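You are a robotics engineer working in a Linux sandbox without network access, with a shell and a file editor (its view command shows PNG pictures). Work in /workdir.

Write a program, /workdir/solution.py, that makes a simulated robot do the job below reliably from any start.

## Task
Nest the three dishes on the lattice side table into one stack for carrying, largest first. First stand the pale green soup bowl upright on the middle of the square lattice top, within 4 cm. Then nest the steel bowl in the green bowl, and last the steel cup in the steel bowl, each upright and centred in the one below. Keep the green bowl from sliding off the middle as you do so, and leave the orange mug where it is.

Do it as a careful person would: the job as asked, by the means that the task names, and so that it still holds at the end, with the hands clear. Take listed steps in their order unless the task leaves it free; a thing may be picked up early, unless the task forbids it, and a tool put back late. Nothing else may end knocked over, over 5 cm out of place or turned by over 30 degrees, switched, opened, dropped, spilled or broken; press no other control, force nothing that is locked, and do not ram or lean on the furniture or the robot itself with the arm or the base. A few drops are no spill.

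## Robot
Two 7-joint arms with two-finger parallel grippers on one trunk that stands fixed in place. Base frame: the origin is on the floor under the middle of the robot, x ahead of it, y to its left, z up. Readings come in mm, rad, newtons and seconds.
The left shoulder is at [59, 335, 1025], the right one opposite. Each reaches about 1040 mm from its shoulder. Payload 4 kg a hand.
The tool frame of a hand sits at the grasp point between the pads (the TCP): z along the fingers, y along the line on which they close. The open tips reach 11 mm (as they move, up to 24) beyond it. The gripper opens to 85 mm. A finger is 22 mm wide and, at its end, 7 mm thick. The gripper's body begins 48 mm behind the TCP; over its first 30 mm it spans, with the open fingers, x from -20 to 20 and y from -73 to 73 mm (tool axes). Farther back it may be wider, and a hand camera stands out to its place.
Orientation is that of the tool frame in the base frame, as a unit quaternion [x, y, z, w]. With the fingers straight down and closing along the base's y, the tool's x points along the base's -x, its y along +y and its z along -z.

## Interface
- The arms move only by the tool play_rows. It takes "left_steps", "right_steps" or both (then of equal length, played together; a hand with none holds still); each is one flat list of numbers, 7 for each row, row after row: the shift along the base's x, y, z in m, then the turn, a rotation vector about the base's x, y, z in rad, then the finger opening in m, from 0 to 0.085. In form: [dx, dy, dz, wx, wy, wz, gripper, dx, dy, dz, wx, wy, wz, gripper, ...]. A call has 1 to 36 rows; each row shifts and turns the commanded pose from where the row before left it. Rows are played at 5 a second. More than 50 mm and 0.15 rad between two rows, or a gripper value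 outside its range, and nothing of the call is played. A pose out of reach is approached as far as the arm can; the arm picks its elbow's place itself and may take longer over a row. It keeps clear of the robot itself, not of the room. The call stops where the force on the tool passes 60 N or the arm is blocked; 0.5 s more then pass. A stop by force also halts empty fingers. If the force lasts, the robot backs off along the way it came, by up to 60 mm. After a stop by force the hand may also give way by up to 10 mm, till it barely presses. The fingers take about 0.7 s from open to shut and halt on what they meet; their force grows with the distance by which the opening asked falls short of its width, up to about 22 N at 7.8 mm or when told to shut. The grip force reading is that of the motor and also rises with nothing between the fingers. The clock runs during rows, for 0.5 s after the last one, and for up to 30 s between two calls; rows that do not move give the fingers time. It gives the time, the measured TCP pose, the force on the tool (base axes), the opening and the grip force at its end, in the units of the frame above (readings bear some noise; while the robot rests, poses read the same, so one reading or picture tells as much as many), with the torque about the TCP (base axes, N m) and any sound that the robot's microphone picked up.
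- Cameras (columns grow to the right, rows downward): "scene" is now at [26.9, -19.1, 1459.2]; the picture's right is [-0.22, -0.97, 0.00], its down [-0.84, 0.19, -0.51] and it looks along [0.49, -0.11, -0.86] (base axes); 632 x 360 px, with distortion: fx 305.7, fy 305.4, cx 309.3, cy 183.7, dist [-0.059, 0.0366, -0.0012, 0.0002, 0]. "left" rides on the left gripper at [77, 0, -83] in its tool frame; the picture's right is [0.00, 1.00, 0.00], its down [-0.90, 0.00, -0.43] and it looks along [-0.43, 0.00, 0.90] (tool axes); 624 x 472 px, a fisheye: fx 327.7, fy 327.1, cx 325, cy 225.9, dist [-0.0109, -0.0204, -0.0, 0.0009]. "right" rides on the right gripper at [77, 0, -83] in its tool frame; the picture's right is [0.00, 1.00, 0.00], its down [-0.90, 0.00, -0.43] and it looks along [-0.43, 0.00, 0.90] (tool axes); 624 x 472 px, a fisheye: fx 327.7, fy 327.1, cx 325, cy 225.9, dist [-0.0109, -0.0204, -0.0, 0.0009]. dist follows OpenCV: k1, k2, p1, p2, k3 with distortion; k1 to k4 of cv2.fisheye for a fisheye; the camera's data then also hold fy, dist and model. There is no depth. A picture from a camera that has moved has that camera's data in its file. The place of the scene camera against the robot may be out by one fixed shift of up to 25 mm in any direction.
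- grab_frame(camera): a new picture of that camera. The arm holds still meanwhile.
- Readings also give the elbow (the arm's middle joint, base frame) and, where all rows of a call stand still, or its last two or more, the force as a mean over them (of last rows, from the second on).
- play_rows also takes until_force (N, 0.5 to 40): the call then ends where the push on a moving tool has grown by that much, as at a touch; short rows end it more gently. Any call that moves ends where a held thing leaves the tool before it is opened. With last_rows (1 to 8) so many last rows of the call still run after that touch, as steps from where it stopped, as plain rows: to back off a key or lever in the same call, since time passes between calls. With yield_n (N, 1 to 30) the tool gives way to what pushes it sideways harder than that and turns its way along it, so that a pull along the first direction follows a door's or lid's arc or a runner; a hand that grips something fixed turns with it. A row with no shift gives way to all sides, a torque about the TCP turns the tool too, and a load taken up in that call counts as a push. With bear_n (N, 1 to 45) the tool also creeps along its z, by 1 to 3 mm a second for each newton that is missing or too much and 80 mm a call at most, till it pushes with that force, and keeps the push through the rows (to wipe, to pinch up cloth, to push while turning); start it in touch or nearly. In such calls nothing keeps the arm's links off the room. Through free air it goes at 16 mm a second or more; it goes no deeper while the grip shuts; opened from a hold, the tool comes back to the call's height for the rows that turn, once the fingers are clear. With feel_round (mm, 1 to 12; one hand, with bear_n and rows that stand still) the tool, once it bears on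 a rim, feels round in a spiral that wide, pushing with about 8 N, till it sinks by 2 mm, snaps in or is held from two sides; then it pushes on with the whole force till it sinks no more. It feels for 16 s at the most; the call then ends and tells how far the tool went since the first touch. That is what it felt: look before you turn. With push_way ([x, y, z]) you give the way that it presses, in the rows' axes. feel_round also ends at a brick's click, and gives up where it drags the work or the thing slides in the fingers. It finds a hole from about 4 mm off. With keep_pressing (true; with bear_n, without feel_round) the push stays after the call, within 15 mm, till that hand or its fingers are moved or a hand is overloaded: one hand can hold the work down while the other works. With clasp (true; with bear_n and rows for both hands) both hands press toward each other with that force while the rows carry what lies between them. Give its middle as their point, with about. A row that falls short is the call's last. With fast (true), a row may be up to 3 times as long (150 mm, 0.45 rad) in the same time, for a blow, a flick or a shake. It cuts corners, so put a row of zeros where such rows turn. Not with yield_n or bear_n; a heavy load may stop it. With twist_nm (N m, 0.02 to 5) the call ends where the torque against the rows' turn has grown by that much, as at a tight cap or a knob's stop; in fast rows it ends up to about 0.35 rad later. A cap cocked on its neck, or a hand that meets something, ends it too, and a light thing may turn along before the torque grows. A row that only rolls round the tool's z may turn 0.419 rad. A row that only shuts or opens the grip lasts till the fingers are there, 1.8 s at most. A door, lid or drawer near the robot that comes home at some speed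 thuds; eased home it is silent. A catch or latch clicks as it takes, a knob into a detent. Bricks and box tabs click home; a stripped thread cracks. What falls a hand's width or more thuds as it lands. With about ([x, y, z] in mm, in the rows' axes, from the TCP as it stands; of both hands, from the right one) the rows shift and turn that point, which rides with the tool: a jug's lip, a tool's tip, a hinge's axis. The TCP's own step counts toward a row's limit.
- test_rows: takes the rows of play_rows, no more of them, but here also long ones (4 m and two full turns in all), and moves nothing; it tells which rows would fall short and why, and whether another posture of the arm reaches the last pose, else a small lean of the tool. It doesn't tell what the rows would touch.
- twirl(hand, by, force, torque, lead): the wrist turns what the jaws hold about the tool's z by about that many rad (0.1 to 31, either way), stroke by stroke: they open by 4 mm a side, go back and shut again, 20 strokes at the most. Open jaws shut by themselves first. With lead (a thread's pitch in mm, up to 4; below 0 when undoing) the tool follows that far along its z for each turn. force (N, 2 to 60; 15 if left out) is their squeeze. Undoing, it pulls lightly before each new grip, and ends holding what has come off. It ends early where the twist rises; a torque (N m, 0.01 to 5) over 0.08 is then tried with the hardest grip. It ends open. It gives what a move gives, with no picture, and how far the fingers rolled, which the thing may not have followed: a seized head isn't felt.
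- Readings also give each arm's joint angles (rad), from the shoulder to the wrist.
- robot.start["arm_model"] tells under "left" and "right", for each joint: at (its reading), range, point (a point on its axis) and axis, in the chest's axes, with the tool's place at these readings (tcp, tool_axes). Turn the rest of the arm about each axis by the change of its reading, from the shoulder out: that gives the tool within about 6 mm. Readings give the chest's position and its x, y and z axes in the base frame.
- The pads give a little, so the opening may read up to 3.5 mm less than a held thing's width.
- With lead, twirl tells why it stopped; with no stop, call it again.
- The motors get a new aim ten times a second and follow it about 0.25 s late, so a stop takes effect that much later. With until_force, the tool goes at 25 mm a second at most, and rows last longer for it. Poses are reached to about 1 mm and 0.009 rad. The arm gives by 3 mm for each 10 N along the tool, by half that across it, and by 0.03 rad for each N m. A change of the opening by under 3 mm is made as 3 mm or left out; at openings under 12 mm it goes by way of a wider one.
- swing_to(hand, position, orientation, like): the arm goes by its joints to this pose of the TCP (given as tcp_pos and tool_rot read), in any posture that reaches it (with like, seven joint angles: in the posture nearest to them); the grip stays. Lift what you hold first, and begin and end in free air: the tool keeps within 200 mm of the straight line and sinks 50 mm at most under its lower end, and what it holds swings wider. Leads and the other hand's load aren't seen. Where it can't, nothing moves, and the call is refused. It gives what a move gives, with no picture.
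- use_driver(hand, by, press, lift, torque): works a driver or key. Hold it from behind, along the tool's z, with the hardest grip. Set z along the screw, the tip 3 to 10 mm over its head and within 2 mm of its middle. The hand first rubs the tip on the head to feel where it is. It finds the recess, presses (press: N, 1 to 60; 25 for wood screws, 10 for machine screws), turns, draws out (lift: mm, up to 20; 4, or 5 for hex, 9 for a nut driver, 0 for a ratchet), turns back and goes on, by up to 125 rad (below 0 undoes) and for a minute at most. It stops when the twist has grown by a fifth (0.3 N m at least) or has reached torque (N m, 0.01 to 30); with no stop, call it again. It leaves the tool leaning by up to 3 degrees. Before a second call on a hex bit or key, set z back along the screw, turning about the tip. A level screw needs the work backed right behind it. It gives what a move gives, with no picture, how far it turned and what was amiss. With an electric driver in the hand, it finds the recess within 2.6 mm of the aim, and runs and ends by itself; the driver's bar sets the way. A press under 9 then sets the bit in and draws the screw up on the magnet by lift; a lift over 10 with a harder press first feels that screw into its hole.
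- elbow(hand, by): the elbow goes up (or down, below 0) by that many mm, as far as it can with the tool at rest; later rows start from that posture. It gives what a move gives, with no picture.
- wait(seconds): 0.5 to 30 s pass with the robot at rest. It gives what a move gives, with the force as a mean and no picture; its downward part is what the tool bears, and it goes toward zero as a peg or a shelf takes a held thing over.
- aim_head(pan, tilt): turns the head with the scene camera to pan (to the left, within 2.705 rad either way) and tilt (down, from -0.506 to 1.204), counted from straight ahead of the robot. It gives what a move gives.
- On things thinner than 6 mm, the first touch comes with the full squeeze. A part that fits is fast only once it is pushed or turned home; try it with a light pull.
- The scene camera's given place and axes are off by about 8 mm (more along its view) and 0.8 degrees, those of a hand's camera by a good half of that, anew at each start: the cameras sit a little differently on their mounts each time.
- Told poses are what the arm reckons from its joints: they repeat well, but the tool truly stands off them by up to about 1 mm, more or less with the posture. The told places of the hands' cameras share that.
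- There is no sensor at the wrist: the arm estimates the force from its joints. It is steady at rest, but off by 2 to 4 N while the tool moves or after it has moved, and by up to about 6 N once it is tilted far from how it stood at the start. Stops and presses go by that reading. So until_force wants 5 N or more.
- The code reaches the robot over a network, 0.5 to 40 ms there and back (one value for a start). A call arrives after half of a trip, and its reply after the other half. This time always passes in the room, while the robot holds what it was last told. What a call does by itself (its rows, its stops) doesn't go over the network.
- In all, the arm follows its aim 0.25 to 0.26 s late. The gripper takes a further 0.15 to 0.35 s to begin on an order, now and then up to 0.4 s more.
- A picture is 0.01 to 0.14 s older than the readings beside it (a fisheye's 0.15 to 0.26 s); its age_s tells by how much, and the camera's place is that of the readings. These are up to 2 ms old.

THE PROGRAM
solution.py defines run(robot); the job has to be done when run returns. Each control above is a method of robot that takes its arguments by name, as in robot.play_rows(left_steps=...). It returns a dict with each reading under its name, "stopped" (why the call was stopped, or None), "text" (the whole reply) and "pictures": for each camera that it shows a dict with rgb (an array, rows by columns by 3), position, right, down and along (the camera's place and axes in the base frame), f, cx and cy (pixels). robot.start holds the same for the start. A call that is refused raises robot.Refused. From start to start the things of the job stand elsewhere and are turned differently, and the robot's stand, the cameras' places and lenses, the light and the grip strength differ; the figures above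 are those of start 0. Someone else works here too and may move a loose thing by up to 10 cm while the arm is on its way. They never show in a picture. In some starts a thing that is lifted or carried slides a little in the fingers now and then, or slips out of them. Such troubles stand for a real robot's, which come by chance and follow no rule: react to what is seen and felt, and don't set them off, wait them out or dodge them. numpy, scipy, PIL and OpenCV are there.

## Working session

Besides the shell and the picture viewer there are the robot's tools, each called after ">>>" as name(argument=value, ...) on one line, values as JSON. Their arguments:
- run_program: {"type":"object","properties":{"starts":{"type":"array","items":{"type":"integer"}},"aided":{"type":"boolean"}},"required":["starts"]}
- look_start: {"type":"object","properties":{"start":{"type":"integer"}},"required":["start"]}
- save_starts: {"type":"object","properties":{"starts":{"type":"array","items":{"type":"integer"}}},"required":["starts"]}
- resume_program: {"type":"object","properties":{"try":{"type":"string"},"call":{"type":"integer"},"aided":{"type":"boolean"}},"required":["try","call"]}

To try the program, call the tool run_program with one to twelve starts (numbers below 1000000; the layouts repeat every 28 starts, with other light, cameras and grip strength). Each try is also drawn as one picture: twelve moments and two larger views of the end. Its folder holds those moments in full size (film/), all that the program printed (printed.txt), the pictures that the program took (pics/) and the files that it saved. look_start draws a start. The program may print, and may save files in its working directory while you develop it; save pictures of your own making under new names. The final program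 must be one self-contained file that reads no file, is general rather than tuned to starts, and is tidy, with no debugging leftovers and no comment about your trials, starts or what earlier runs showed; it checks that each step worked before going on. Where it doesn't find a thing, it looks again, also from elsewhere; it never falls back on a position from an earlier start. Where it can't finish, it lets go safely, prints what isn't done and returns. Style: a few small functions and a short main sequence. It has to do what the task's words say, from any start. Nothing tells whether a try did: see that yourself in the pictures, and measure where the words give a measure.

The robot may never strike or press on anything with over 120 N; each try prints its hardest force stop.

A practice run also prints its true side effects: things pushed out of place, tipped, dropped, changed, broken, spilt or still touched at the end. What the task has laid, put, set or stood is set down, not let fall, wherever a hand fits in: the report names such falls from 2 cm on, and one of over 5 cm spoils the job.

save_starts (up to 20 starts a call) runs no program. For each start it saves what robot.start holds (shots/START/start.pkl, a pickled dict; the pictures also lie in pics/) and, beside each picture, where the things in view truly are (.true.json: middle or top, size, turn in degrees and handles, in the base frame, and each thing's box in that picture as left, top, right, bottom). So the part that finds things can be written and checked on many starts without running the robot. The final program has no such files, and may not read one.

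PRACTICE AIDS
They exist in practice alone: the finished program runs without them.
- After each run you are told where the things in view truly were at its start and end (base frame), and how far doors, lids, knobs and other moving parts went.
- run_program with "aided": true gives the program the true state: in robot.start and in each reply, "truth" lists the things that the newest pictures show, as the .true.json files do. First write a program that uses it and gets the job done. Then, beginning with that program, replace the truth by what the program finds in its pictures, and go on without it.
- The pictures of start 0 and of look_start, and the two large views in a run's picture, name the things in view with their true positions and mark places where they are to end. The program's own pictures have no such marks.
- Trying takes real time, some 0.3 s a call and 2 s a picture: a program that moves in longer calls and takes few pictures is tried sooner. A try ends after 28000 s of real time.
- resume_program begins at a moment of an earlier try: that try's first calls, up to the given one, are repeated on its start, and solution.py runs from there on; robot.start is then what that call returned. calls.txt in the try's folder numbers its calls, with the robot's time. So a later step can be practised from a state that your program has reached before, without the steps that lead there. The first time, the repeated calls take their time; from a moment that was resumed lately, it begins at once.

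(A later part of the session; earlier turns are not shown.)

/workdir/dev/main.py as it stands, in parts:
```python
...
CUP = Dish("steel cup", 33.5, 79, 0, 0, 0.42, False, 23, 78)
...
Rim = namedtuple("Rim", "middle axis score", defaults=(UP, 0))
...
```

```bash
cd /workdir; f(){ sed 's/q \[[^]]*\]//; s/np.float64//g' | cut -c1-130; }; for s in 17 15 16; do echo == $s; grep -E -B3 "left the tool" runs/017_start$s/log.txt | grep -vE "^--|LOOK|TAKE" | f; grep -E "steel c \[" runs/017_start$s/log.txt | grep -v HELD | uniq | f; done; grep -h HELD runs/01[57]*/log.txt | sed -E 's/.*HELD (.{7}) \[[^]]*\] (e\[[^]]*\]) tilt ([0-9/]*) (s[0-9.]*) EXP .{7} \[[^]]*\] e\[([^]]*)\].*/\1|\2|\3|\5/' | awk -F'|' '{n=split($4,a," "); if (a[3]>3.5||a[3]<-3.5) print}'
```

```text
== 17
 74.0   #41 play_rows left [857.4, 47.9, 569.3] gap 68.4 F [1.2, -0.6, 1.5]  
 74.0 LIFT 30.0
 75.9   #42 play_rows left [858.3, 47.8, 599.8] gap 25.2 F [0.6, -1.5, 1.9]  stopped in row 4 (left hand): the held thing left the
221.8   #143 play_rows right [857.2, 42.2, 569.9] gap 71.2 F [3.6, 1.5, 4.5]  
221.8 LIFT 78.5577270002002
223.8   #144 play_rows right [856.9, 42.7, 645.1] gap 60.0 F [3.5, 0.7, 1.5]  stopped in row 8 (right hand): the held thing left t
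         steel c [863.  45. 573.] e[ 1.2 -0.5 -1.1] tilt 0/0 s0.83 
         steel c [863.  46. 573.] e[ 1.6  0.4 -1.1] tilt 0/0 s0.86 
         steel c [863.  46. 573.] e[ 1.8  0.4 -1.2] tilt 0/0 s0.87 
         steel c [863.  46. 573.] e[ 1.8  0.3 -1. ] tilt 0/0 s0.85 
         steel c [863.  46. 573.] e[ 1.7  0.4 -1.1] tilt 0/0 s0.84 
         steel c [868.  40. 573.] e[ 1.5  0.2 -1. ] tilt 0/0 s0.84 
         steel c [770. -31. 585.] e[ 0.9  0.4 -1.6] tilt 2/0 s0.79 
== 15
160.6   #95 play_rows left [775.0, 130.6, 574.0] gap 71.1 F [-1.7, 0.1, -0.4]  
160.6 LIFT 75.76594429759746
162.5   #96 play_rows left [774.3, 130.4, 638.8] gap 16.0 F [-1.4, 0.4, -0.6]  stopped in row 7 (left hand): the held thing left t
         steel c [776. 131. 577.] e[-2.4  2.2  2.6] tilt 0/0 s0.79 
         steel c [776. 131. 577.] e[-2.3  2.   3.2] tilt 0/0 s0.79 
         steel c [775. 131. 577.] e[-2.6  2.4  3.1] tilt 0/0 s0.80 
         steel c [770. 128. 577.] e[-2.7  2.6  3.2] tilt 0/0 s0.78 
         steel c [662.  12. 590.] e[-1.7  2.1  3.1] tilt 4/2 s0.75 
== 16
162.2   #95 play_rows left [655.3, 166.7, 568.7] gap 71.2 F [-1.7, -1.9, -0.3]  
162.2 LIFT 79.88048283676346
164.0   #96 play_rows left [654.6, 166.2, 646.3] gap 60.0 F [-1.8, -1.1, -0.9]  stopped in row 8 (left hand): the held thing left 
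         steel c [659. 165. 572.] e[ 0.4 -1.6 -1.8] tilt 0/0 s0.70 
         steel c [659. 166. 572.] e[ 0.3 -1.5 -1.8] tilt 0/0 s0.73 
         steel c [659. 165. 572.] e[ 0.5 -1.5 -1.8] tilt 0/0 s0.72 
         steel c [654. 166. 573.] e[-0.3 -3.3 -1.4] tilt 0/0 s0.69 
         steel c [739.   9. 584.] e[ 0.3 -1.5 -2.9] tilt 4/1 s0.76 
steel c|e[-0.9  0.8  3.3]|0/0|-1.1 -0.2  3.9
steel c|e[ 6.4  1.7 -4.2]|0/7|10.7  0.8 18.6
green b|e[-0.2  1.7 -2.5]|0/1|-0.3  3.  -4.8
steel c|e[ 0.9 -2.3 -1.3]|0/3| 3.7 -2.8 19.6
steel c|e[0.  1.7 3.4]|0/0|-0.8  0.7  3.8
```

```bash
cd /workdir; f(){ sed 's/q \[[^]]*\]//; s/np.float64//g' | cut -c1-170; }; grep -l "19.6\] tilt" runs/01[57]*/log.txt; grep -h -B9 -A12 "19.6\] tilt" runs/01[57]*/log.txt | f
```

```text
runs/015_start8/log.txt
 64.8   #33 play_rows left [851.5, 71.9, 623.5] gap 85.2 F [1.2, -0.2, -0.3]  
 65.9 LOOK 10 #36
 69.5   #37 play_rows left [851.3, 70.7, 564.1] gap 85.2 F [1.8, -1.8, -0.6]  
 70.5 LOOK 11 #40
 72.5   #41 play_rows left [851.3, 70.7, 564.3] gap 69.9 F [2.0, -1.8, -0.8]  
 72.5 TAKE True
 72.5 LIFT 20.0
 74.7   #42 play_rows left [927.8, 49.9, 585.5] gap 69.6 F [2.5, 0.6, 1.1]  
 75.7 LOOK 12 #45
 75.7 HELD steel c [932.  48. 574.] e[ 0.9 -2.3 -1.3] tilt 0/3 s0.73 EXP steel c [935.  47. 595.] e[ 3.7 -2.8 19.6] tilt 0/3 s0.00
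 77.7   #46 play_rows left [930.5, 49.5, 595.0] gap 69.3 F [1.6, 0.0, -1.9]  
 80.1   #47 play_rows left [930.0, 50.4, 584.8] gap 69.3 F [1.5, 0.3, 1.7]  stopped in row 7 (left hand): the force on the tool changed by as much as w
 80.1 BRING True
 81.2   #48 play_rows left [929.9, 50.4, 584.6] gap 85.2 F [1.8, -0.2, 0.4]  
 82.9   #49 play_rows left [929.7, 50.9, 630.1] gap 85.2 F [2.4, -1.1, 0.6]  
 84.0   #50 play_rows left [929.8, 50.7, 683.1] gap 85.2 F [1.7, -0.6, -1.1]  
 87.3   #51 swing_to left [625.9, 206.8, 790.7] gap 85.2 F [1.9, 0.8, 0.7]  
 88.3 LOOK 13 #54
 88.3 RIMS 1.0s 
         green b [777. -81. 554.] e[ 1.2  0.3 -1.9] tilt 0/0 s0.49 
         steel b [592.  17. 548.] e[-0.1 -1.  -1.6] tilt 0/0 s0.75 
         steel c [934.  52. 573.] e[ 1.   0.9 -1.3] tilt 0/0 s0.83 
```

```bash
cd /workdir; cat > dev/scen2.py <<'EOF'

_todo = [(150, 75), (84, 93), (150, 120), (60, 130)] * 2
def next_move(table, rims):
    if not _todo: return None
    _ST['ev'].append('S'); return CUP, Rim(table.middle + [*_todo.pop(0), CUP.height])
EOF
cat dev/main.py dev/wrap.py dev/scen2.py > solution.py
```

```text
(no output)
```

>>> run_program(starts=[8,36,64,92], aided=true)

```text
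start 8: the program ran to its end; ended at 313 s after 222 calls; force stops 0; side effects: none; picture: runs/018_start8/film.png
truly, at the start (base frame, mm): soup bowl middle [776.0, -81.0, 526.0], turned -72.0 degrees; steel rice bowl middle [592.0, 18.0, 523.0], turned 137.0 degrees; steel cup middle [858.0, 68.0, 535.0], turned 41.0 degrees
truly, at the end (base frame, mm): soup bowl middle [776.0, -81.0, 526.0], turned -72.0 degrees; lattice tray top [774.0, -25.0, 495.0], turned -135.0 degrees; steel rice bowl middle [592.0, 18.0, 523.0], turned 137.0 degrees; steel cup middle [836.0, 106.0, 535.0], turned 59.0 degrees; lattice tray middle [774.0, -25.0, 491.0], turned -133.0 degrees
The three dishes stand nested on the middle of the table.
S S S S S stop@151:nd): the held thing left the tool;  NOBRING S NOTAKE S stop@185:nd): the held thing left the tool;  NOBRING refused S

start 36: the program ran to its end; ended at 335 s after 240 calls; force stops 0; side effects: none; picture: runs/018_start36/film.png
truly, at the start (base frame, mm): soup bowl middle [776.0, -80.0, 526.0], turned -72.0 degrees; lattice tray top [774.0, -25.0, 495.0], turned -135.0 degrees; steel rice bowl middle [592.0, 18.0, 523.0], turned 137.0 degrees; steel cup middle [858.0, 68.0, 535.0], turned 41.0 degrees
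truly, at the end (base frame, mm): soup bowl middle [776.0, -80.0, 526.0], turned -72.0 degrees; lattice tray top [774.0, -25.0, 495.0], turned -135.0 degrees; steel rice bowl middle [592.0, 18.0, 523.0], turned 137.0 degrees; steel cup middle [834.0, 105.0, 535.0], turned 60.0 degrees; lattice tray middle [774.0, -25.0, 491.0], turned -133.0 degrees
The three dishes stand nested on the middle of the table.
S S S S S stop@151:nd): the held thing left the tool;  NOBRING S S S

start 64: the program ran to its end; ended at 333 s after 239 calls; force stops 0; side effects: none; picture: runs/018_start64/film.png
truly, at the start (base frame, mm): soup bowl middle [776.0, -80.0, 526.0], turned -72.0 degrees; lattice tray top [774.0, -25.0, 495.0], turned -135.0 degrees; steel rice bowl middle [592.0, 18.0, 523.0], turned 137.0 degrees; steel cup middle [858.0, 68.0, 535.0], turned 41.0 degrees
truly, at the end (base frame, mm): soup bowl middle [776.0, -80.0, 526.0], turned -72.0 degrees; lattice tray top [774.0, -25.0, 495.0], turned -135.0 degrees; steel rice bowl middle [592.0, 18.0, 523.0], turned 137.0 degrees; steel cup middle [835.0, 105.0, 535.0], turned 59.0 degrees; lattice tray middle [774.0, -25.0, 491.0], turned -133.0 degrees
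The three dishes stand nested on the middle of the table.
S S S S stop@123:nd): the held thing left the tool;  NOBRING S S S S

start 92: the program ran to its end; ended at 330 s after 241 calls; force stops 0; side effects: none; picture: runs/018_start92/film.png
truly, at the start (base frame, mm): soup bowl middle [776.0, -80.0, 526.0], turned -72.0 degrees; lattice tray top [774.0, -25.0, 495.0], turned -135.0 degrees; steel rice bowl middle [592.0, 18.0, 523.0], turned 137.0 degrees; steel cup middle [858.0, 68.0, 535.0], turned 41.0 degrees
truly, at the end (base frame, mm): soup bowl middle [776.0, -80.0, 526.0], turned -72.0 degrees; lattice tray top [774.0, -25.0, 495.0], turned -135.0 degrees; steel rice bowl middle [592.0, 18.0, 523.0], turned 137.0 degrees; steel cup middle [835.0, 106.0, 535.0], turned 58.0 degrees; lattice tray middle [774.0, -25.0, 491.0], turned -133.0 degrees
The three dishes stand nested on the middle of the table.
S S stop@69:nd): the held thing left the tool;  NOBRING S S S S S refused S
```

```bash
cd /workdir; ls; ls runs | tail -30; cat dev/main.py
```

```text
__pycache__
dev
mk.sh
pics
runs
shots
solution.py
start0
014_start26
014_start27
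014_start30
014_start32
014_start33
014_start34
014_start35
014_start37
014_start73
014_start84
014_start87
015_start14
015_start15
015_start16
015_start17
015_start2
015_start22
015_start8
016_start22
017_start15
017_start16
017_start17
017_start20
017_start23
017_start36
017_start8
018_start36
018_start64
018_start8
018_start92
"""Nests a green bowl, a steel bowl and a steel cup on the middle of a lattice side table.

Lengths are in mm and angles in rad, in the base frame. A dish is located by its rim, a circle of known
size. The hand cameras are calibrated on the lattice. The main loop looks at the table, moves the one
dish that is due and looks again, so a dish that was shifted or has slipped is simply taken up anew.
"""
from collections import namedtuple

import cv2
import numpy as np
from scipy.optimize import least_squares
from scipy.spatial.transform import Rotation

# flare: lean of the wall; floor: how far the dish raises the next one; clear: least score at which its rim counts as seen;
# pinched: taken by its wall, not across; depth: of the finger tips under the rim; release: opening that frees it
Dish = namedtuple("Dish", "name radius height flare floor clear pinched depth release")
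GREEN = Dish("green bowl", 71, 60, 0.31, 8.5, 0.22, True, 24, 28)
STEEL = Dish("steel bowl", 49.5, 54, 0.05, 4.5, 0.33, True, 19, 14)
CUP = Dish("steel cup", 33.5, 79, 0, 0, 0.42, False, 23, 78)
MUG = Dish("orange mug", 38.5, 91, 0, 0, 0.4, False, 0, 0)
STACK = (GREEN, STEEL, CUP)

UP = np.array([0.0, 0.0, 1.0])
Rim = namedtuple("Rim", "middle axis score", defaults=(UP, 0))
Table = namedtuple("Table", "middle yaw")
Pose = namedtuple("Pose", "place axes")
Grip = namedtuple("Grip", "cost arm pick put")

PITCH = np.array([40.0, 38.0])  # of the lattice's 11 by 11 holes
CELLS = np.array([(i, j) for i in range(-5, 6) for j in range(-5, 6)])
MOUNT_DOUBT = np.array([4, 4, 8, 0.008, 0.008, 0.008])  # of a hand camera's place and turn
CAMERA = np.array([77, 0, -83])  # in the tool frame
WRIST = np.array([0, 0, -310])
ELBOW_UP = [0.4, 1.1, 0, 1.4, 0, 0.3, 0]
WITHIN_REACH = Table(np.array([750.0, 0, 500]), 0)  # middle of the space searched for the table
HEAD_VIEWS = ((0, 1.0), (-0.4, 1.0), (0.4, 1.0), (0, 0.7), (0, 1.2))
# Views of the table: the hand's heading toward the robot's other side, its lean, and how far back and up the camera is
SIDE_VIEW = (1.0, 0.8, 280, 410)
TOP_VIEWS = ((1.3, 0.55, 120, 380), (0.5, 0.45, 60, 430), (-0.3, 0.6, 100, 340))


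class GiveUp(Exception):
    """The job cannot be carried on."""


# ---------------------------------------------------------------- geometry

def turn(vector):
    return Rotation.from_rotvec(vector).as_matrix()


def unit(vectors):
    return vectors / (np.linalg.norm(vectors, axis=-1, keepdims=True) + 1e-9)


def level(heading):
    return np.array([np.cos(heading), np.sin(heading), 0.0])


def apart(a, b):
    """Level distance between points."""
    return np.linalg.norm((a - b)[..., :2], axis=-1)


def angle(a, b):
    return np.arccos(np.clip(a @ b, -1, 1))


def tip_over(a, b):
    """The shortest turn that takes direction a to b."""
    return turn(unit(np.cross(a, b)) * angle(a, b))


def raised(pose, height):
    return Pose(pose.place + height * UP, pose.axes)


def step_between(start, end):
    """The shift and the rotation vector that lead from one pose to another."""
    return end.place - start.place, Rotation.from_matrix(end.axes @ start.axes.T).as_rotvec()


def square(half, step):
    """A level grid of points round the origin."""
    ticks = np.arange(-half, half + step / 2, step)
    x, y = np.meshgrid(ticks, ticks, indexing="ij")
    return np.stack([x, y, 0 * x], -1)


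def remounted(pic, fix):
    """The picture with its camera shifted and turned, in the camera's own axes."""
    axes = np.array([pic["right"], pic["down"], pic["along"]])
    right, down, along = turn(fix[3:]).T @ axes
    return dict(pic, position=pic["position"] + fix[:3] @ axes, right=right, down=down, along=along)


def project(pic, points):
    """Pixels of points, with the radial part of the lens's distortion."""
    local = (points - pic["position"]) @ np.array([pic["right"], pic["down"], pic["along"]]).T
    off = np.hypot(local[..., 0], local[..., 1]) + 1e-9
    bend, k = np.minimum(np.arctan2(off, local[..., 2]), 1.3), pic["dist"]
    r, terms = (bend, k[:4]) if pic["model"] == "fisheye" else (np.tan(bend), (k[0], k[1], k[4]))
    scale = r * np.polyval([*terms[::-1], 1], r * r) / off
    return local[..., :2] * scale[..., None] * [pic["f"], pic["fy"]] + [pic["cx"], pic["cy"]]


def sample(image, pixels):
    return cv2.remap(image, pixels.astype(np.float32), None, cv2.INTER_LINEAR)


def blur(image, sigma):
    return cv2.GaussianBlur(image, (0, 0), sigma)


# ---------------------------------------------------------------- seeing the lattice

def brightness(pic, points):
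    return np.log(sample(pic["rgb"], project(pic, points)).mean(-1, dtype=np.float32) + 15)


def hole_places(table, cells=CELLS):
    return table.middle + np.pad(cells * PITCH, ((0, 0), (0, 1))) @ turn(table.yaw * UP).T


def hole_map(pic, plane, step):
    """Where a spot of the plane is darker than all the wood round it, from 0 to 1."""
    light = brightness(pic, plane)
    ring = np.abs(np.linalg.norm(square(20, step), axis=-1) - 19.5) <= step / 2
    wood = cv2.erode(blur(light, 2 / step), ring.astype(np.uint8))
    return np.clip((wood - blur(light, 4 / step)) / 0.1, 0, 1)


def match_lattice(pics, near, reach, rises, degrees, step=4):
    """The table within reach of `near` that has most holes where the pictures show some, and their share."""
    best, size, edge = (near, 0), 2 * reach // step + 1, 300 // step
    for rise in rises:
        plane = square(300 + reach, step) + near.middle + rise * UP
        holes = blur(np.mean([hole_map(pic, plane, step) for pic in pics], 0), 3 / step)
        for yaw in near.yaw + np.radians(degrees):
            spots = np.round(hole_places(Table(0, yaw))[:, :2] / step).astype(int) + edge
            score = sum(holes[i:i + size, j:j + size] for i, j in spots) / len(spots)
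            i, j = np.unravel_index(score.argmax(), score.shape)
            if score[i, j] > best[1]:
                best = Table(plane[i + edge, j + edge], yaw), score[i, j]
    return best


def find_holes(pic, table):
    """The cells of the lattice that show as clean holes, and the places where they show."""
    table, _ = match_lattice([pic], table, 16, range(-16, 17, 8), [-1, 0, 1])
    patch = square(21, 1.5)
    frame = np.abs(patch).max(-1) > 17
    patch = patch @ turn(table.yaw * UP).T
    spots, clean = hole_places(table), np.zeros(len(CELLS), bool)
    for k, spot in enumerate(spots):
        for _ in range(3):
            light = brightness(pic, spot + patch)
            shade = np.median(light[frame]) - light
            dark = np.clip((shade - 0.05) / 0.12, 0, 1) * ~frame + 1e-9
            spot += np.tensordot(dark, patch) / dark.sum()
        clean[k] = 100 < dark.sum() < 285 and np.abs(shade[frame]).max() < 0.25
    return CELLS[clean], project(pic, spots)[clean]


def open_holes(pic, table):
    """The places of the holes that the picture shows uncovered."""
    patch, places = square(20, 5).reshape(-1, 3), hole_places(table)
    ring = np.abs(patch).max(1)
    light = brightness(pic, places[:, None] + patch @ turn(table.yaw * UP).T)
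    return places[light[:, ring > 17].min(1) - light[:, ring < 6].mean(1) > 0.1]


def calibrate(shots, table):
    """Fits the table and both cameras' mounts to the holes in (hand number, picture) pairs.

    Returns them with the number of holes that agree, for the camera that has fewer."""
    def unpack(v):
        return Table(v[:3], v[3]), v[4:].reshape(2, 6) * MOUNT_DOUBT

    def misses(v):
        table, fixes = unpack(v)
        return [project(remounted(pic, fixes[hand]), hole_places(table, cells)) - pixels
                for (hand, pic), (cells, pixels) in zip(shots, holes)]

    v, fixes = np.zeros(16), np.zeros((2, 6))
    for loss in ("soft_l1", "cauchy", "cauchy"):
        pics = [remounted(pic, fixes[hand]) for hand, pic in shots]
        table, _ = match_lattice(pics, table, 120, range(-48, 49, 8), range(-3, 4))
        holes = [find_holes(pic, table) for pic in pics]
        v = least_squares(lambda v: np.r_[np.vstack(misses(v)).ravel(), v[4:]], np.r_[table.middle, table.yaw, v[4:]],
                          loss=loss, f_scale=0.7, x_scale="jac").x
        table, fixes = unpack(v)
    agree = np.bincount([hand for hand, _ in shots], [np.sum(np.abs(miss).max(1) < 1.5) for miss in misses(v)])
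    return table, fixes, agree.min()


# ---------------------------------------------------------------- seeing rims

def edge_field(rgb):
    """Edges evened out for contrast, as double-angle vectors: dark to light counts like light to dark."""
    tone = blur(np.sqrt(rgb.astype(np.float32) + 8), 0.8)
    gx, gy = cv2.Sobel(tone, -1, 1, 0, scale=1 / 8), cv2.Sobel(tone, -1, 0, 1, scale=1 / 8)
    size = np.sqrt((gx * gx + gy * gy).sum(-1)) + 1e-6
    field = np.dstack([(gx * gx - gy * gy).sum(-1), (2 * gx * gy).sum(-1)])
    return field / (2 * size * (blur(size, 3) + 0.06))[..., None]


def circles(middles, axes, radius, count=48):
    side = unit(np.cross(axes, [0.3, 0.8, 0.5]))[:, None]
    round_ = np.arange(count)[:, None] * 2 * np.pi / count
    return middles[:, None] + radius * (side * np.cos(round_) + np.cross(axes[:, None], side) * np.sin(round_))


def holes_through(pic, dish, middles):
    """How many holes of the lattice show through the dish, were its rim at these places of about one height."""
    sights = pic["position"] - pic["holes"]
    crossings = pic["holes"] + sights * (middles[0, 2] - pic["holes"][:, 2:]) / sights[:, 2:]
    return np.sum(apart(middles[:, None], crossings) < dish.radius - 4, 1)


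def rim_scores(pic, dish, near, softness):
    """A function that rates many poses of a rim: edges should run along it, and no hole should show through it."""
    sigma = max(0.6, softness * pic["f"] / np.linalg.norm(near - pic["position"]))
    field = blur(pic["edges"], sigma) * float(np.hypot(1, sigma / 1.4))

    def scores(middles, axes):
        pixels = project(pic, circles(middles, axes, dish.radius))
        u, v = np.moveaxis(unit(np.roll(pixels, 1, 1) - np.roll(pixels, -1, 1)), -1, 0)
        edges = sample(field, pixels)
        along = np.minimum(edges[..., 0] * (v * v - u * u) - edges[..., 1] * 2 * u * v, 1)
        return along.mean(1) - 0.1 * holes_through(pic, dish, middles)
    return scores


def fit_rim(pics, dish, guess, shift, rise, tilt):
    """The best rim round a guess that may be off by about that shift, rise and tilt, by a narrowing random search."""
    random, raters = np.random.default_rng(0), [rim_scores(pic, dish, guess.middle, 1.3) for pic in pics]
    first, doubt = np.r_[guess.middle, guess.axis], np.array([shift, shift, rise, tilt, tilt, tilt])
    offs = np.zeros((1, 6))
    for spread in 0.62 ** np.arange(8):
        offs = np.vstack([offs, random.choice(offs, 600) + random.normal(0, spread, (600, 6))])
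        middles, axes = np.hsplit(first + offs * doubt, 2)
        score = np.mean([rate(middles, unit(axes)) for rate in raters], 0)
        order = np.argsort(0.03 * np.linalg.norm(offs * (doubt > 0), axis=1) - score)[:16]
        offs = offs[order]
    return Rim(middles[order[0]], unit(axes[order[0]]), score[order[0]])


def nested_rim(dish, host, rims):
    """Where the dish's rim belongs when it stands in the host."""
    return Rim(rims[host].middle + (dish.height + host.floor - host.height) * UP)


def find_rim(pics, dish, table, rims):
    """The likeliest rim of a dish that stands on the table clear of `rims`, or in one of the bowls among them."""
    spots = square(215, 5).reshape(-1, 3) @ turn(table.yaw * UP).T + table.middle + dish.height * UP
    spots = spots[room_at(spots, dish, rims) > -15]
    score = sum(rim_scores(pic, dish, spots[0], 2.5)(spots, np.tile(UP, (len(spots), 1))) for pic in pics)
    found = [fit_rim(pics, dish, Rim(spots[score.argmax()]), 3, 1, 0)]
    found += [fit_rim(pics, dish, nested_rim(dish, host, rims), 5, 1.5, 0.04)
              for host in rims if host.pinched and dish in STACK]
    return max(found, key=lambda rim: rim.score)


def find_rims(pics, table):
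    """The rims of all things that the pictures show clearly."""
    rims = {}
    for dish in (*STACK, MUG):
        rim = find_rim(pics, dish, table, rims)
        if rim.score > dish.clear:
            rims[dish] = rim
    return rims


# ---------------------------------------------------------------- the arms

class Arm:
    """One arm with its gripper and camera."""

    def __init__(self, robot, side):
        self.robot, self.side, self.sign = robot, side, 1 if side == "left" else -1
        self.shoulder = np.add(robot.start["chest position"], robot.start["arm_model"][side]["point"][1])
        self.opening, self.fix = 85, np.zeros(6)
        self.read(robot.start)

    def read(self, reply):
        axes = Rotation.from_quat(reply[self.side + "_tool_rot"]).as_matrix()
        self.pose = Pose(np.array(reply[self.side + "_tcp_pos"], float), axes)
        self.gap, self.stopped = reply[self.side + "_finger_gap"], reply["stopped"]

    def steps(self, rows):
        return {self.side + "_steps": [float(x) for row in rows for x in (*row, self.opening / 1000)]}

    def rows(self, poses, pace):
        """Rows through the poses, about `pace` mm long and easing in and out of each pose."""
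        rows = []
        for start, end in zip([self.pose, *poses], poses):
            shift, twist = step_between(start, end)
            count = int(max(np.linalg.norm(shift) / pace, np.linalg.norm(twist) / 0.07)) + 1
            rows += [np.r_[shift / 1000, twist] * part for part in -np.diff(np.cos(np.linspace(0, np.pi, count + 1))) / 2]
        return rows

    def at(self, pose):
        return np.linalg.norm(self.pose.place - pose.place) < 6 and np.abs(self.pose.axes - pose.axes).max() < 0.05

    def move(self, *poses, pace=20, **limits):
        """Goes straight from pose to pose; tells whether it got to the last one."""
        rows = self.rows(poses, pace)
        for k in range(0, len(rows), 36):
            self.read(self.robot.play_rows(**self.steps(rows[k:k + 36]), **limits))
            if self.stopped:
                return False
        return self.at(poses[-1])

    def can_move(self, *poses):
        rows = [np.r_[shift / 1000, twist] for shift, twist in map(step_between, [self.pose, *poses], poses)]
        return "fall short" not in self.robot.test_rows(**self.steps(rows))["text"]

    def swing(self, pose):
        """Goes through free air to a pose, ending with the elbow up and the wrist far from its stops."""
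        try:
            self.read(self.robot.swing_to(hand=self.side, position=pose.place.tolist(), like=ELBOW_UP,
< truncated 104 characters >))
        except self.robot.Refused:
            return self.can_move(pose) and self.move(pose)
        return self.at(pose)

    def open(self, opening):
        self.opening = opening
        self.read(self.robot.play_rows(**self.steps([np.zeros(6)])))

    def holds(self, dish):
        return 1.2 < self.gap < 14 if dish.pinched else abs(self.gap - 2 * dish.radius - 3) < 10

    def picture(self, table):
        pic = remounted(self.robot.grab_frame(camera=self.side)["pictures"][self.side], self.fix)
        return dict(pic, edges=edge_field(pic["rgb"]), holes=open_holes(pic, table))

    def view(self, table, heading, lean, back, height):
        """Brings the camera to a view of the table."""
        ahead = level(-self.sign * heading)
        axes = np.column_stack([ahead, np.cross(ahead, UP), -UP]) @ turn([0, lean, 0])
        return self.swing(Pose(table.middle - back * ahead + height * UP - axes @ CAMERA, axes))

    def withdraw(self, table):
        """Rises clear of the dishes and goes to the side, from where the camera sees the whole table."""
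        short = table.middle[2] + 190 - self.pose.place[2]
        if short > 0:
            self.move(raised(self.pose, short))
        if self.opening < 85:
            self.open(85)
        self.view(table, *SIDE_VIEW)


def look(arms, table):
    """Pictures from these hands, once they have come to rest."""
    reply = arms[0].robot.wait(seconds=0.5)
    for arm in arms:
        arm.read(reply)
    return [arm.picture(table) for arm in arms]


def look_from(arm, table, views):
    pics = []
    for view in views:
        arm.view(table, *view)
        pics += look([arm], table)
    return pics


# ---------------------------------------------------------------- looking round

def head_pictures(robot):
    yield robot.start["pictures"]["scene"]
    for pan, tilt in HEAD_VIEWS:
        robot.aim_head(pan=pan, tilt=tilt)
        robot.wait(seconds=0.5)
        yield robot.grab_frame(camera="scene")["pictures"]["scene"]


def spot_table(robot):
    """The table's rough place, from the head camera; the head turns till it shows."""
    for pic in head_pictures(robot):
        table, score = match_lattice([pic], WITHIN_REACH, 352, range(-100, 101, 25), np.arange(0, 180, 2.5))
        if score > 0.35:
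            return table
    raise GiveUp("the lattice table was not found")


def measure_table(robot, arms):
    """Looks at the lattice from several sides with both hands; gives the table and corrects the cameras."""
    table = spot_table(robot)
    shots = [(hand, robot.start["pictures"][arm.side]) for hand, arm in enumerate(arms)]
    for arm in arms:
        arm.withdraw(table)
    for _ in range(2):
        for hand, arm in enumerate(arms):
            shots += [(hand, pic) for pic in look_from(arm, table, (*TOP_VIEWS, SIDE_VIEW))]
        table, fixes, agree = calibrate(shots, table)
        if agree > 60:
            for arm, fix in zip(arms, fixes):
                arm.fix = fix
            return table
    raise GiveUp("the lattice could not be measured")


def survey(arms, table):
    """The rims of the things on the table; while one is missing, the hands look from above as well."""
    pics = look(arms, table)
    rims = find_rims(pics, table)
    for view in TOP_VIEWS:
        if len(rims) == 4:
            break
        for arm in arms:
            pics += look_from(arm, table, [view])
            arm.withdraw(table)
        rims = find_rims(pics, table)
    return rims


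# ---------------------------------------------------------------- planning

def grip_pose(dish, rim, heading, side, lean):
    """The tool on a rim: it pinches a bowl's wall on that side, or spans the cup, leaning along the heading."""
    ahead = level(heading)
    out = side * np.cross(UP, ahead)
    down = -np.cos(dish.flare) * UP - np.sin(dish.flare) * out
    axes = np.column_stack([ahead, np.cross(down, ahead), down]) @ turn([0, lean, 0])
    tips, corner = (24, 5) if dish.pinched else (17, 11)
    place = (dish.pinched * dish.radius * out - 9 * np.sin(lean) * ahead
             + (dish.depth - tips * np.cos(lean) - corner * np.sin(lean)) * down)
    tilt = tip_over(UP, rim.axis)
    return Pose(rim.middle + tilt @ place, tilt @ axes)


def hand_outline(opening):
    """Points on the outside of the fingers, the gripper's body and the camera, in the tool frame."""
    half = opening / 2
    finger = ((11, half + 7, 22), (11, half + 14, 0), (19, half + 28, -25), (20, 73, -50), (35, 60, -80))
    return np.array([(a * x, b * y, z) for x, y, z in finger for a in (-1, 0, 1) for b in (-1, 1)]
                    + [CAMERA + (a, b, 20) for a in (-20, 20) for b in (-20, 20)])


def holds_inside(host, host_rim, dish, rim):
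    return host.radius > dish.radius and apart(rim.middle, host_rim.middle) < host.radius


def approach_opening(dish, rims):
    nested = any(holds_inside(host, rim, dish, rims[dish]) for host, rim in rims.items())
    return 85 if not dish.pinched else 16 if nested else 36


def pose_cost(arm, pose, outline, things, table):
    """How awkward a tool pose is: by the arm's stretch, the wrist's twist and the room round the hand."""
    wrist = pose.place + pose.axes @ WRIST - arm.shoulder
    stretch = max(np.linalg.norm(wrist), np.linalg.norm(wrist + 130 * UP))
    twist = angle(pose.axes[:, 1], unit(np.cross(wrist, UP)))
    points = pose.place + outline @ pose.axes.T
    room = min([points[:, 2].min() - table.middle[2]]
               + [np.maximum(apart(points, rim.middle) - thing.radius - 2, points[:, 2] - rim.middle[2]).min()
                  for thing, rim in things.items()])
    if stretch > 730 or twist > 1.9 or room < 3:
        return np.inf
    return 0.3 * twist ** 2 + max(0, 25 - room) ** 2 / 50 + max(0, stretch - 690) ** 2 / 900


def plan_grips(arms, table, rims, dish, goal):
    """Ways to take the dish from its place to the goal, the easiest first."""
    outline, grips = hand_outline(approach_opening(dish, rims)), []
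    for arm in arms:
        across = max(0, -arm.sign * (rims[dish].middle - table.middle)[1]) / 100
        for side in (1, -1) if dish.pinched else (1,):
            for lean in np.radians(range(0, 61, 5)):
                ends = []
                for rim in (rims[dish], goal):
                    things = {thing: at for thing, at in rims.items()
                              if thing != dish and not holds_inside(thing, at, dish, rim)}
                    poses = [grip_pose(dish, rim, heading, side, lean) for heading in np.radians(range(0, 360, 12))]
                    ends.append(min(((pose_cost(arm, pose, outline, things, table), pose) for pose in poses),
                                    key=lambda pair: pair[0]))
                grips.append(Grip(ends[0][0] + ends[1][0] + 2 * lean + across, arm, ends[0][1], ends[1][1]))
    return sorted((grip for grip in grips if grip.cost < np.inf), key=lambda grip: grip.cost)


def room_at(spots, dish, things):
    """Level gap between the dish, were it at these spots, and the nearest of the things."""
    gaps = [apart(spots, rim.middle) - thing.radius - dish.radius - 2 for thing, rim in things.items()]
    return np.min(gaps + [np.full(len(spots), 100.0)], 0)


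def without(rims, *dishes):
    return {dish: rim for dish, rim in rims.items() if dish not in dishes}


def middle_spot(table, things):
    """The free place for the green bowl nearest to the table's middle, if there is one close to it."""
    spots = square(22, 2).reshape(-1, 3) + table.middle + GREEN.height * UP
    off, room = apart(spots, table.middle), room_at(spots, GREEN, things)
    cost = np.where((off <= 22) & (room > 6), off + 2 * np.maximum(0, 12 - room), np.inf)
    return Rim(spots[cost.argmin()]) if cost.min() < np.inf else None


def spare_spot(table, rims, dish):
    """A free place near by to stand a dish out of the way, off the green bowl's way to the middle."""
    spots = square(160, 10).reshape(-1, 3) @ turn(table.yaw * UP).T + table.middle + dish.height * UP
    way = np.linspace(rims[GREEN].middle, table.middle, 8)
    room = np.min([room_at(spots, dish, {**without(rims, dish), GREEN: Rim(at)}) for at in way], 0)
    cost = apart(spots, rims[dish].middle) + 0.5 * spots[:, 0] + 20 * np.maximum(0, 30 - room)
    return Rim(spots[cost.argmin()])


def stacked_rim(dish, rims):
    return nested_rim(dish, STACK[STACK.index(dish) - 1], rims)


def in_place(dish, table, rims):
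    if dish not in rims or angle(rims[dish].axis, UP) > 0.17:
        return False
    if dish == GREEN:
        return apart(rims[dish].middle, table.middle) < 32
    off = rims[dish].middle - stacked_rim(dish, rims).middle
    return np.hypot(*off[:2]) < 7 and abs(off[2]) < 8


def next_move(table, rims):
    """The dish to move now and where to; None once the stack stands."""
    due = next((dish for dish in STACK if not in_place(dish, table, rims)), None)
    if due is None:
        return None
    if due not in rims:
        raise GiveUp(f"the {due.name} was not found standing on the table")
    others = [dish for dish in STACK[::-1] if dish in rims and dish != due]
    hosts = (due, GREEN) if due == STEEL else (due,)
    blockers = [dish for dish in others if any(holds_inside(host, rims[host], dish, rims[dish]) for host in hosts)]
    goal = middle_spot(table, without(rims, GREEN)) if due == GREEN else stacked_rim(due, rims)
    if goal is None and not blockers:
        if middle_spot(table, without(rims, *STACK)) is None:
            raise GiveUp("the middle of the table is not free")
        blockers = sorted(others, key=lambda dish: apart(rims[dish].middle, table.middle) - dish.radius)
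    return (blockers[0], spare_spot(table, rims, blockers[0])) if blockers else (due, goal)


def lift_needed(arm, dish, rims, end):
    """How far the way to the end pose must be raised for hand and held dish to pass over the other things."""
    rim, start = rims[dish], arm.pose
    foot = circles(rim.middle[None] - dish.height * rim.axis, rim.axis[None], dish.radius)[0]
    body = np.vstack([hand_outline(arm.gap) @ start.axes.T, foot - start.place])
    shift, twist = step_between(start, end)
    swept = np.vstack([start.place + part * shift + body @ turn(part * twist).T for part in np.linspace(0, 1, 40)])
    dips = [at.middle[2] - swept[apart(swept, at.middle) < thing.radius + 6, 2] for thing, at in without(rims, dish).items()]
    return np.hstack([10, *dips]).max() + 20


# ---------------------------------------------------------------- handling

def take(arms, table, rims, dish, grip):
    """Comes down on the dish in two stages, looking after each whether it is still there, and shuts the fingers."""
    arm, pick = grip.arm, grip.pick
    arm.open(approach_opening(dish, rims))
    for height in (60, 0):
        if not arm.move(raised(pick, height + 35), raised(pick, height), pace=5, until_force=8):
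            return False
        rim = fit_rim(look(arms, table), dish, rims[dish], 3, 1, 0)
        if rim.score < dish.clear or apart(rim.middle, rims[dish].middle) > 7:
            return False
        pick, rims[dish] = Pose(pick.place + rim.middle - rims[dish].middle, pick.axes), rim
    arm.open(0)
    return arm.holds(dish)


def carried(rim, before, after):
    """The rim after the tool that holds it has gone from one pose to another."""
    change = after.axes @ before.axes.T
    return Rim(after.place + change @ (rim.middle - before.place), change @ rim.axis)


def pose_for(arm, rim, goal, axes):
    """The tool pose, turned about as in `axes`, that brings the held rim to the goal."""
    held = carried(rim, arm.pose, Pose(np.zeros(3), axes))
    mend = tip_over(held.axis, goal.axis)
    return Pose(goal.middle - mend @ held.middle, mend @ axes)


def bring(arms, arm, table, rims, dish, goal, axes):
    """Carries the held dish to the goal and lowers it till it stands; rims[dish] follows it all the way.

    Over the goal it looks how the dish has slid in the fingers and whether the green bowl is still there."""
    def go(*poses, **how):
        before = arm.pose
        arrived = arm.move(*poses, **how)
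        rims[dish] = carried(rims[dish], before, arm.pose)
        return arrived and arm.holds(dish)

    put = pose_for(arm, rims[dish], goal, axes)
    lift = lift_needed(arm, dish, rims, put)
    if not (go(raised(arm.pose, lift), pace=10) and go(raised(put, lift), pace=14)):
        return False
    pics = look(arms, table)
    rims[dish] = fit_rim(pics, dish, rims[dish], 3, 4, 0)
    if holds_inside(GREEN, rims[GREEN], dish, goal) and fit_rim(pics, GREEN, rims[GREEN], 3, 1, 0).score < 0.1:
        return False
    put = pose_for(arm, rims[dish], goal, axes)
    if go(raised(put, lift), raised(put, 12), pace=5, until_force=10):
        go(raised(put, -2), pace=2, until_force=6)
    return arm.holds(dish) and rims[dish].middle[2] < goal.middle[2] + 12


def let_go(arm, dish):
    """Opens just as far as the room round the dish allows, and draws the fingers out."""
    arm.open(dish.release)
    arm.move(raised(arm.pose, 45), pace=8)


def approach(arms, table, rims, dish, goal):
    """Brings a hand over the dish, by the easiest grip with which the arm can also reach the goal."""
    grips = plan_grips(arms, table, rims, dish, goal)[:6]
    for grip, following in zip(grips, [*grips[1:], None]):
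        if grip.arm.swing(raised(grip.pick, 130)) and grip.arm.can_move(
                grip.pick, raised(grip.pick, 95), raised(grip.put, 85), grip.put, raised(grip.put, 100)):
            return grip
        if following is None or following.arm is not grip.arm:
            grip.arm.withdraw(table)
    raise GiveUp(f"no hand can take the {dish.name} to its place")


def move_dish(arms, table, rims, dish, goal):
    """One try at moving a dish. If it cannot be set down there it goes back; the hand ends empty and clear."""
    grip = approach(arms, table, rims, dish, goal)
    arm, origin = grip.arm, rims[dish]
    if take(arms, table, rims, dish, grip):
        for place, axes in ((goal, grip.put.axes), (origin, grip.pick.axes)):
            if bring(arms, arm, table, rims, dish, place, axes) or not arm.holds(dish):
                break
        else:
            arm.move(raised(arm.pose, table.middle[2] + dish.height - rims[dish].middle[2]), pace=3, until_force=6)
    if arm.opening == 0:
        let_go(arm, dish)
    arm.withdraw(table)


def run(robot):
    arms = [Arm(robot, "left"), Arm(robot, "right")]
    try:
        table = measure_table(robot, arms)
        for _ in range(20):
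            rims = survey(arms, table)
            move = next_move(table, rims)
            if move is None:
                print("The three dishes stand nested on the middle of the table.")
                return
            move_dish(arms, table, rims, *move)
        raise GiveUp("the dishes did not stay in place")
    except GiveUp as reason:
        print(f"The stack is not finished: {reason}.")
```

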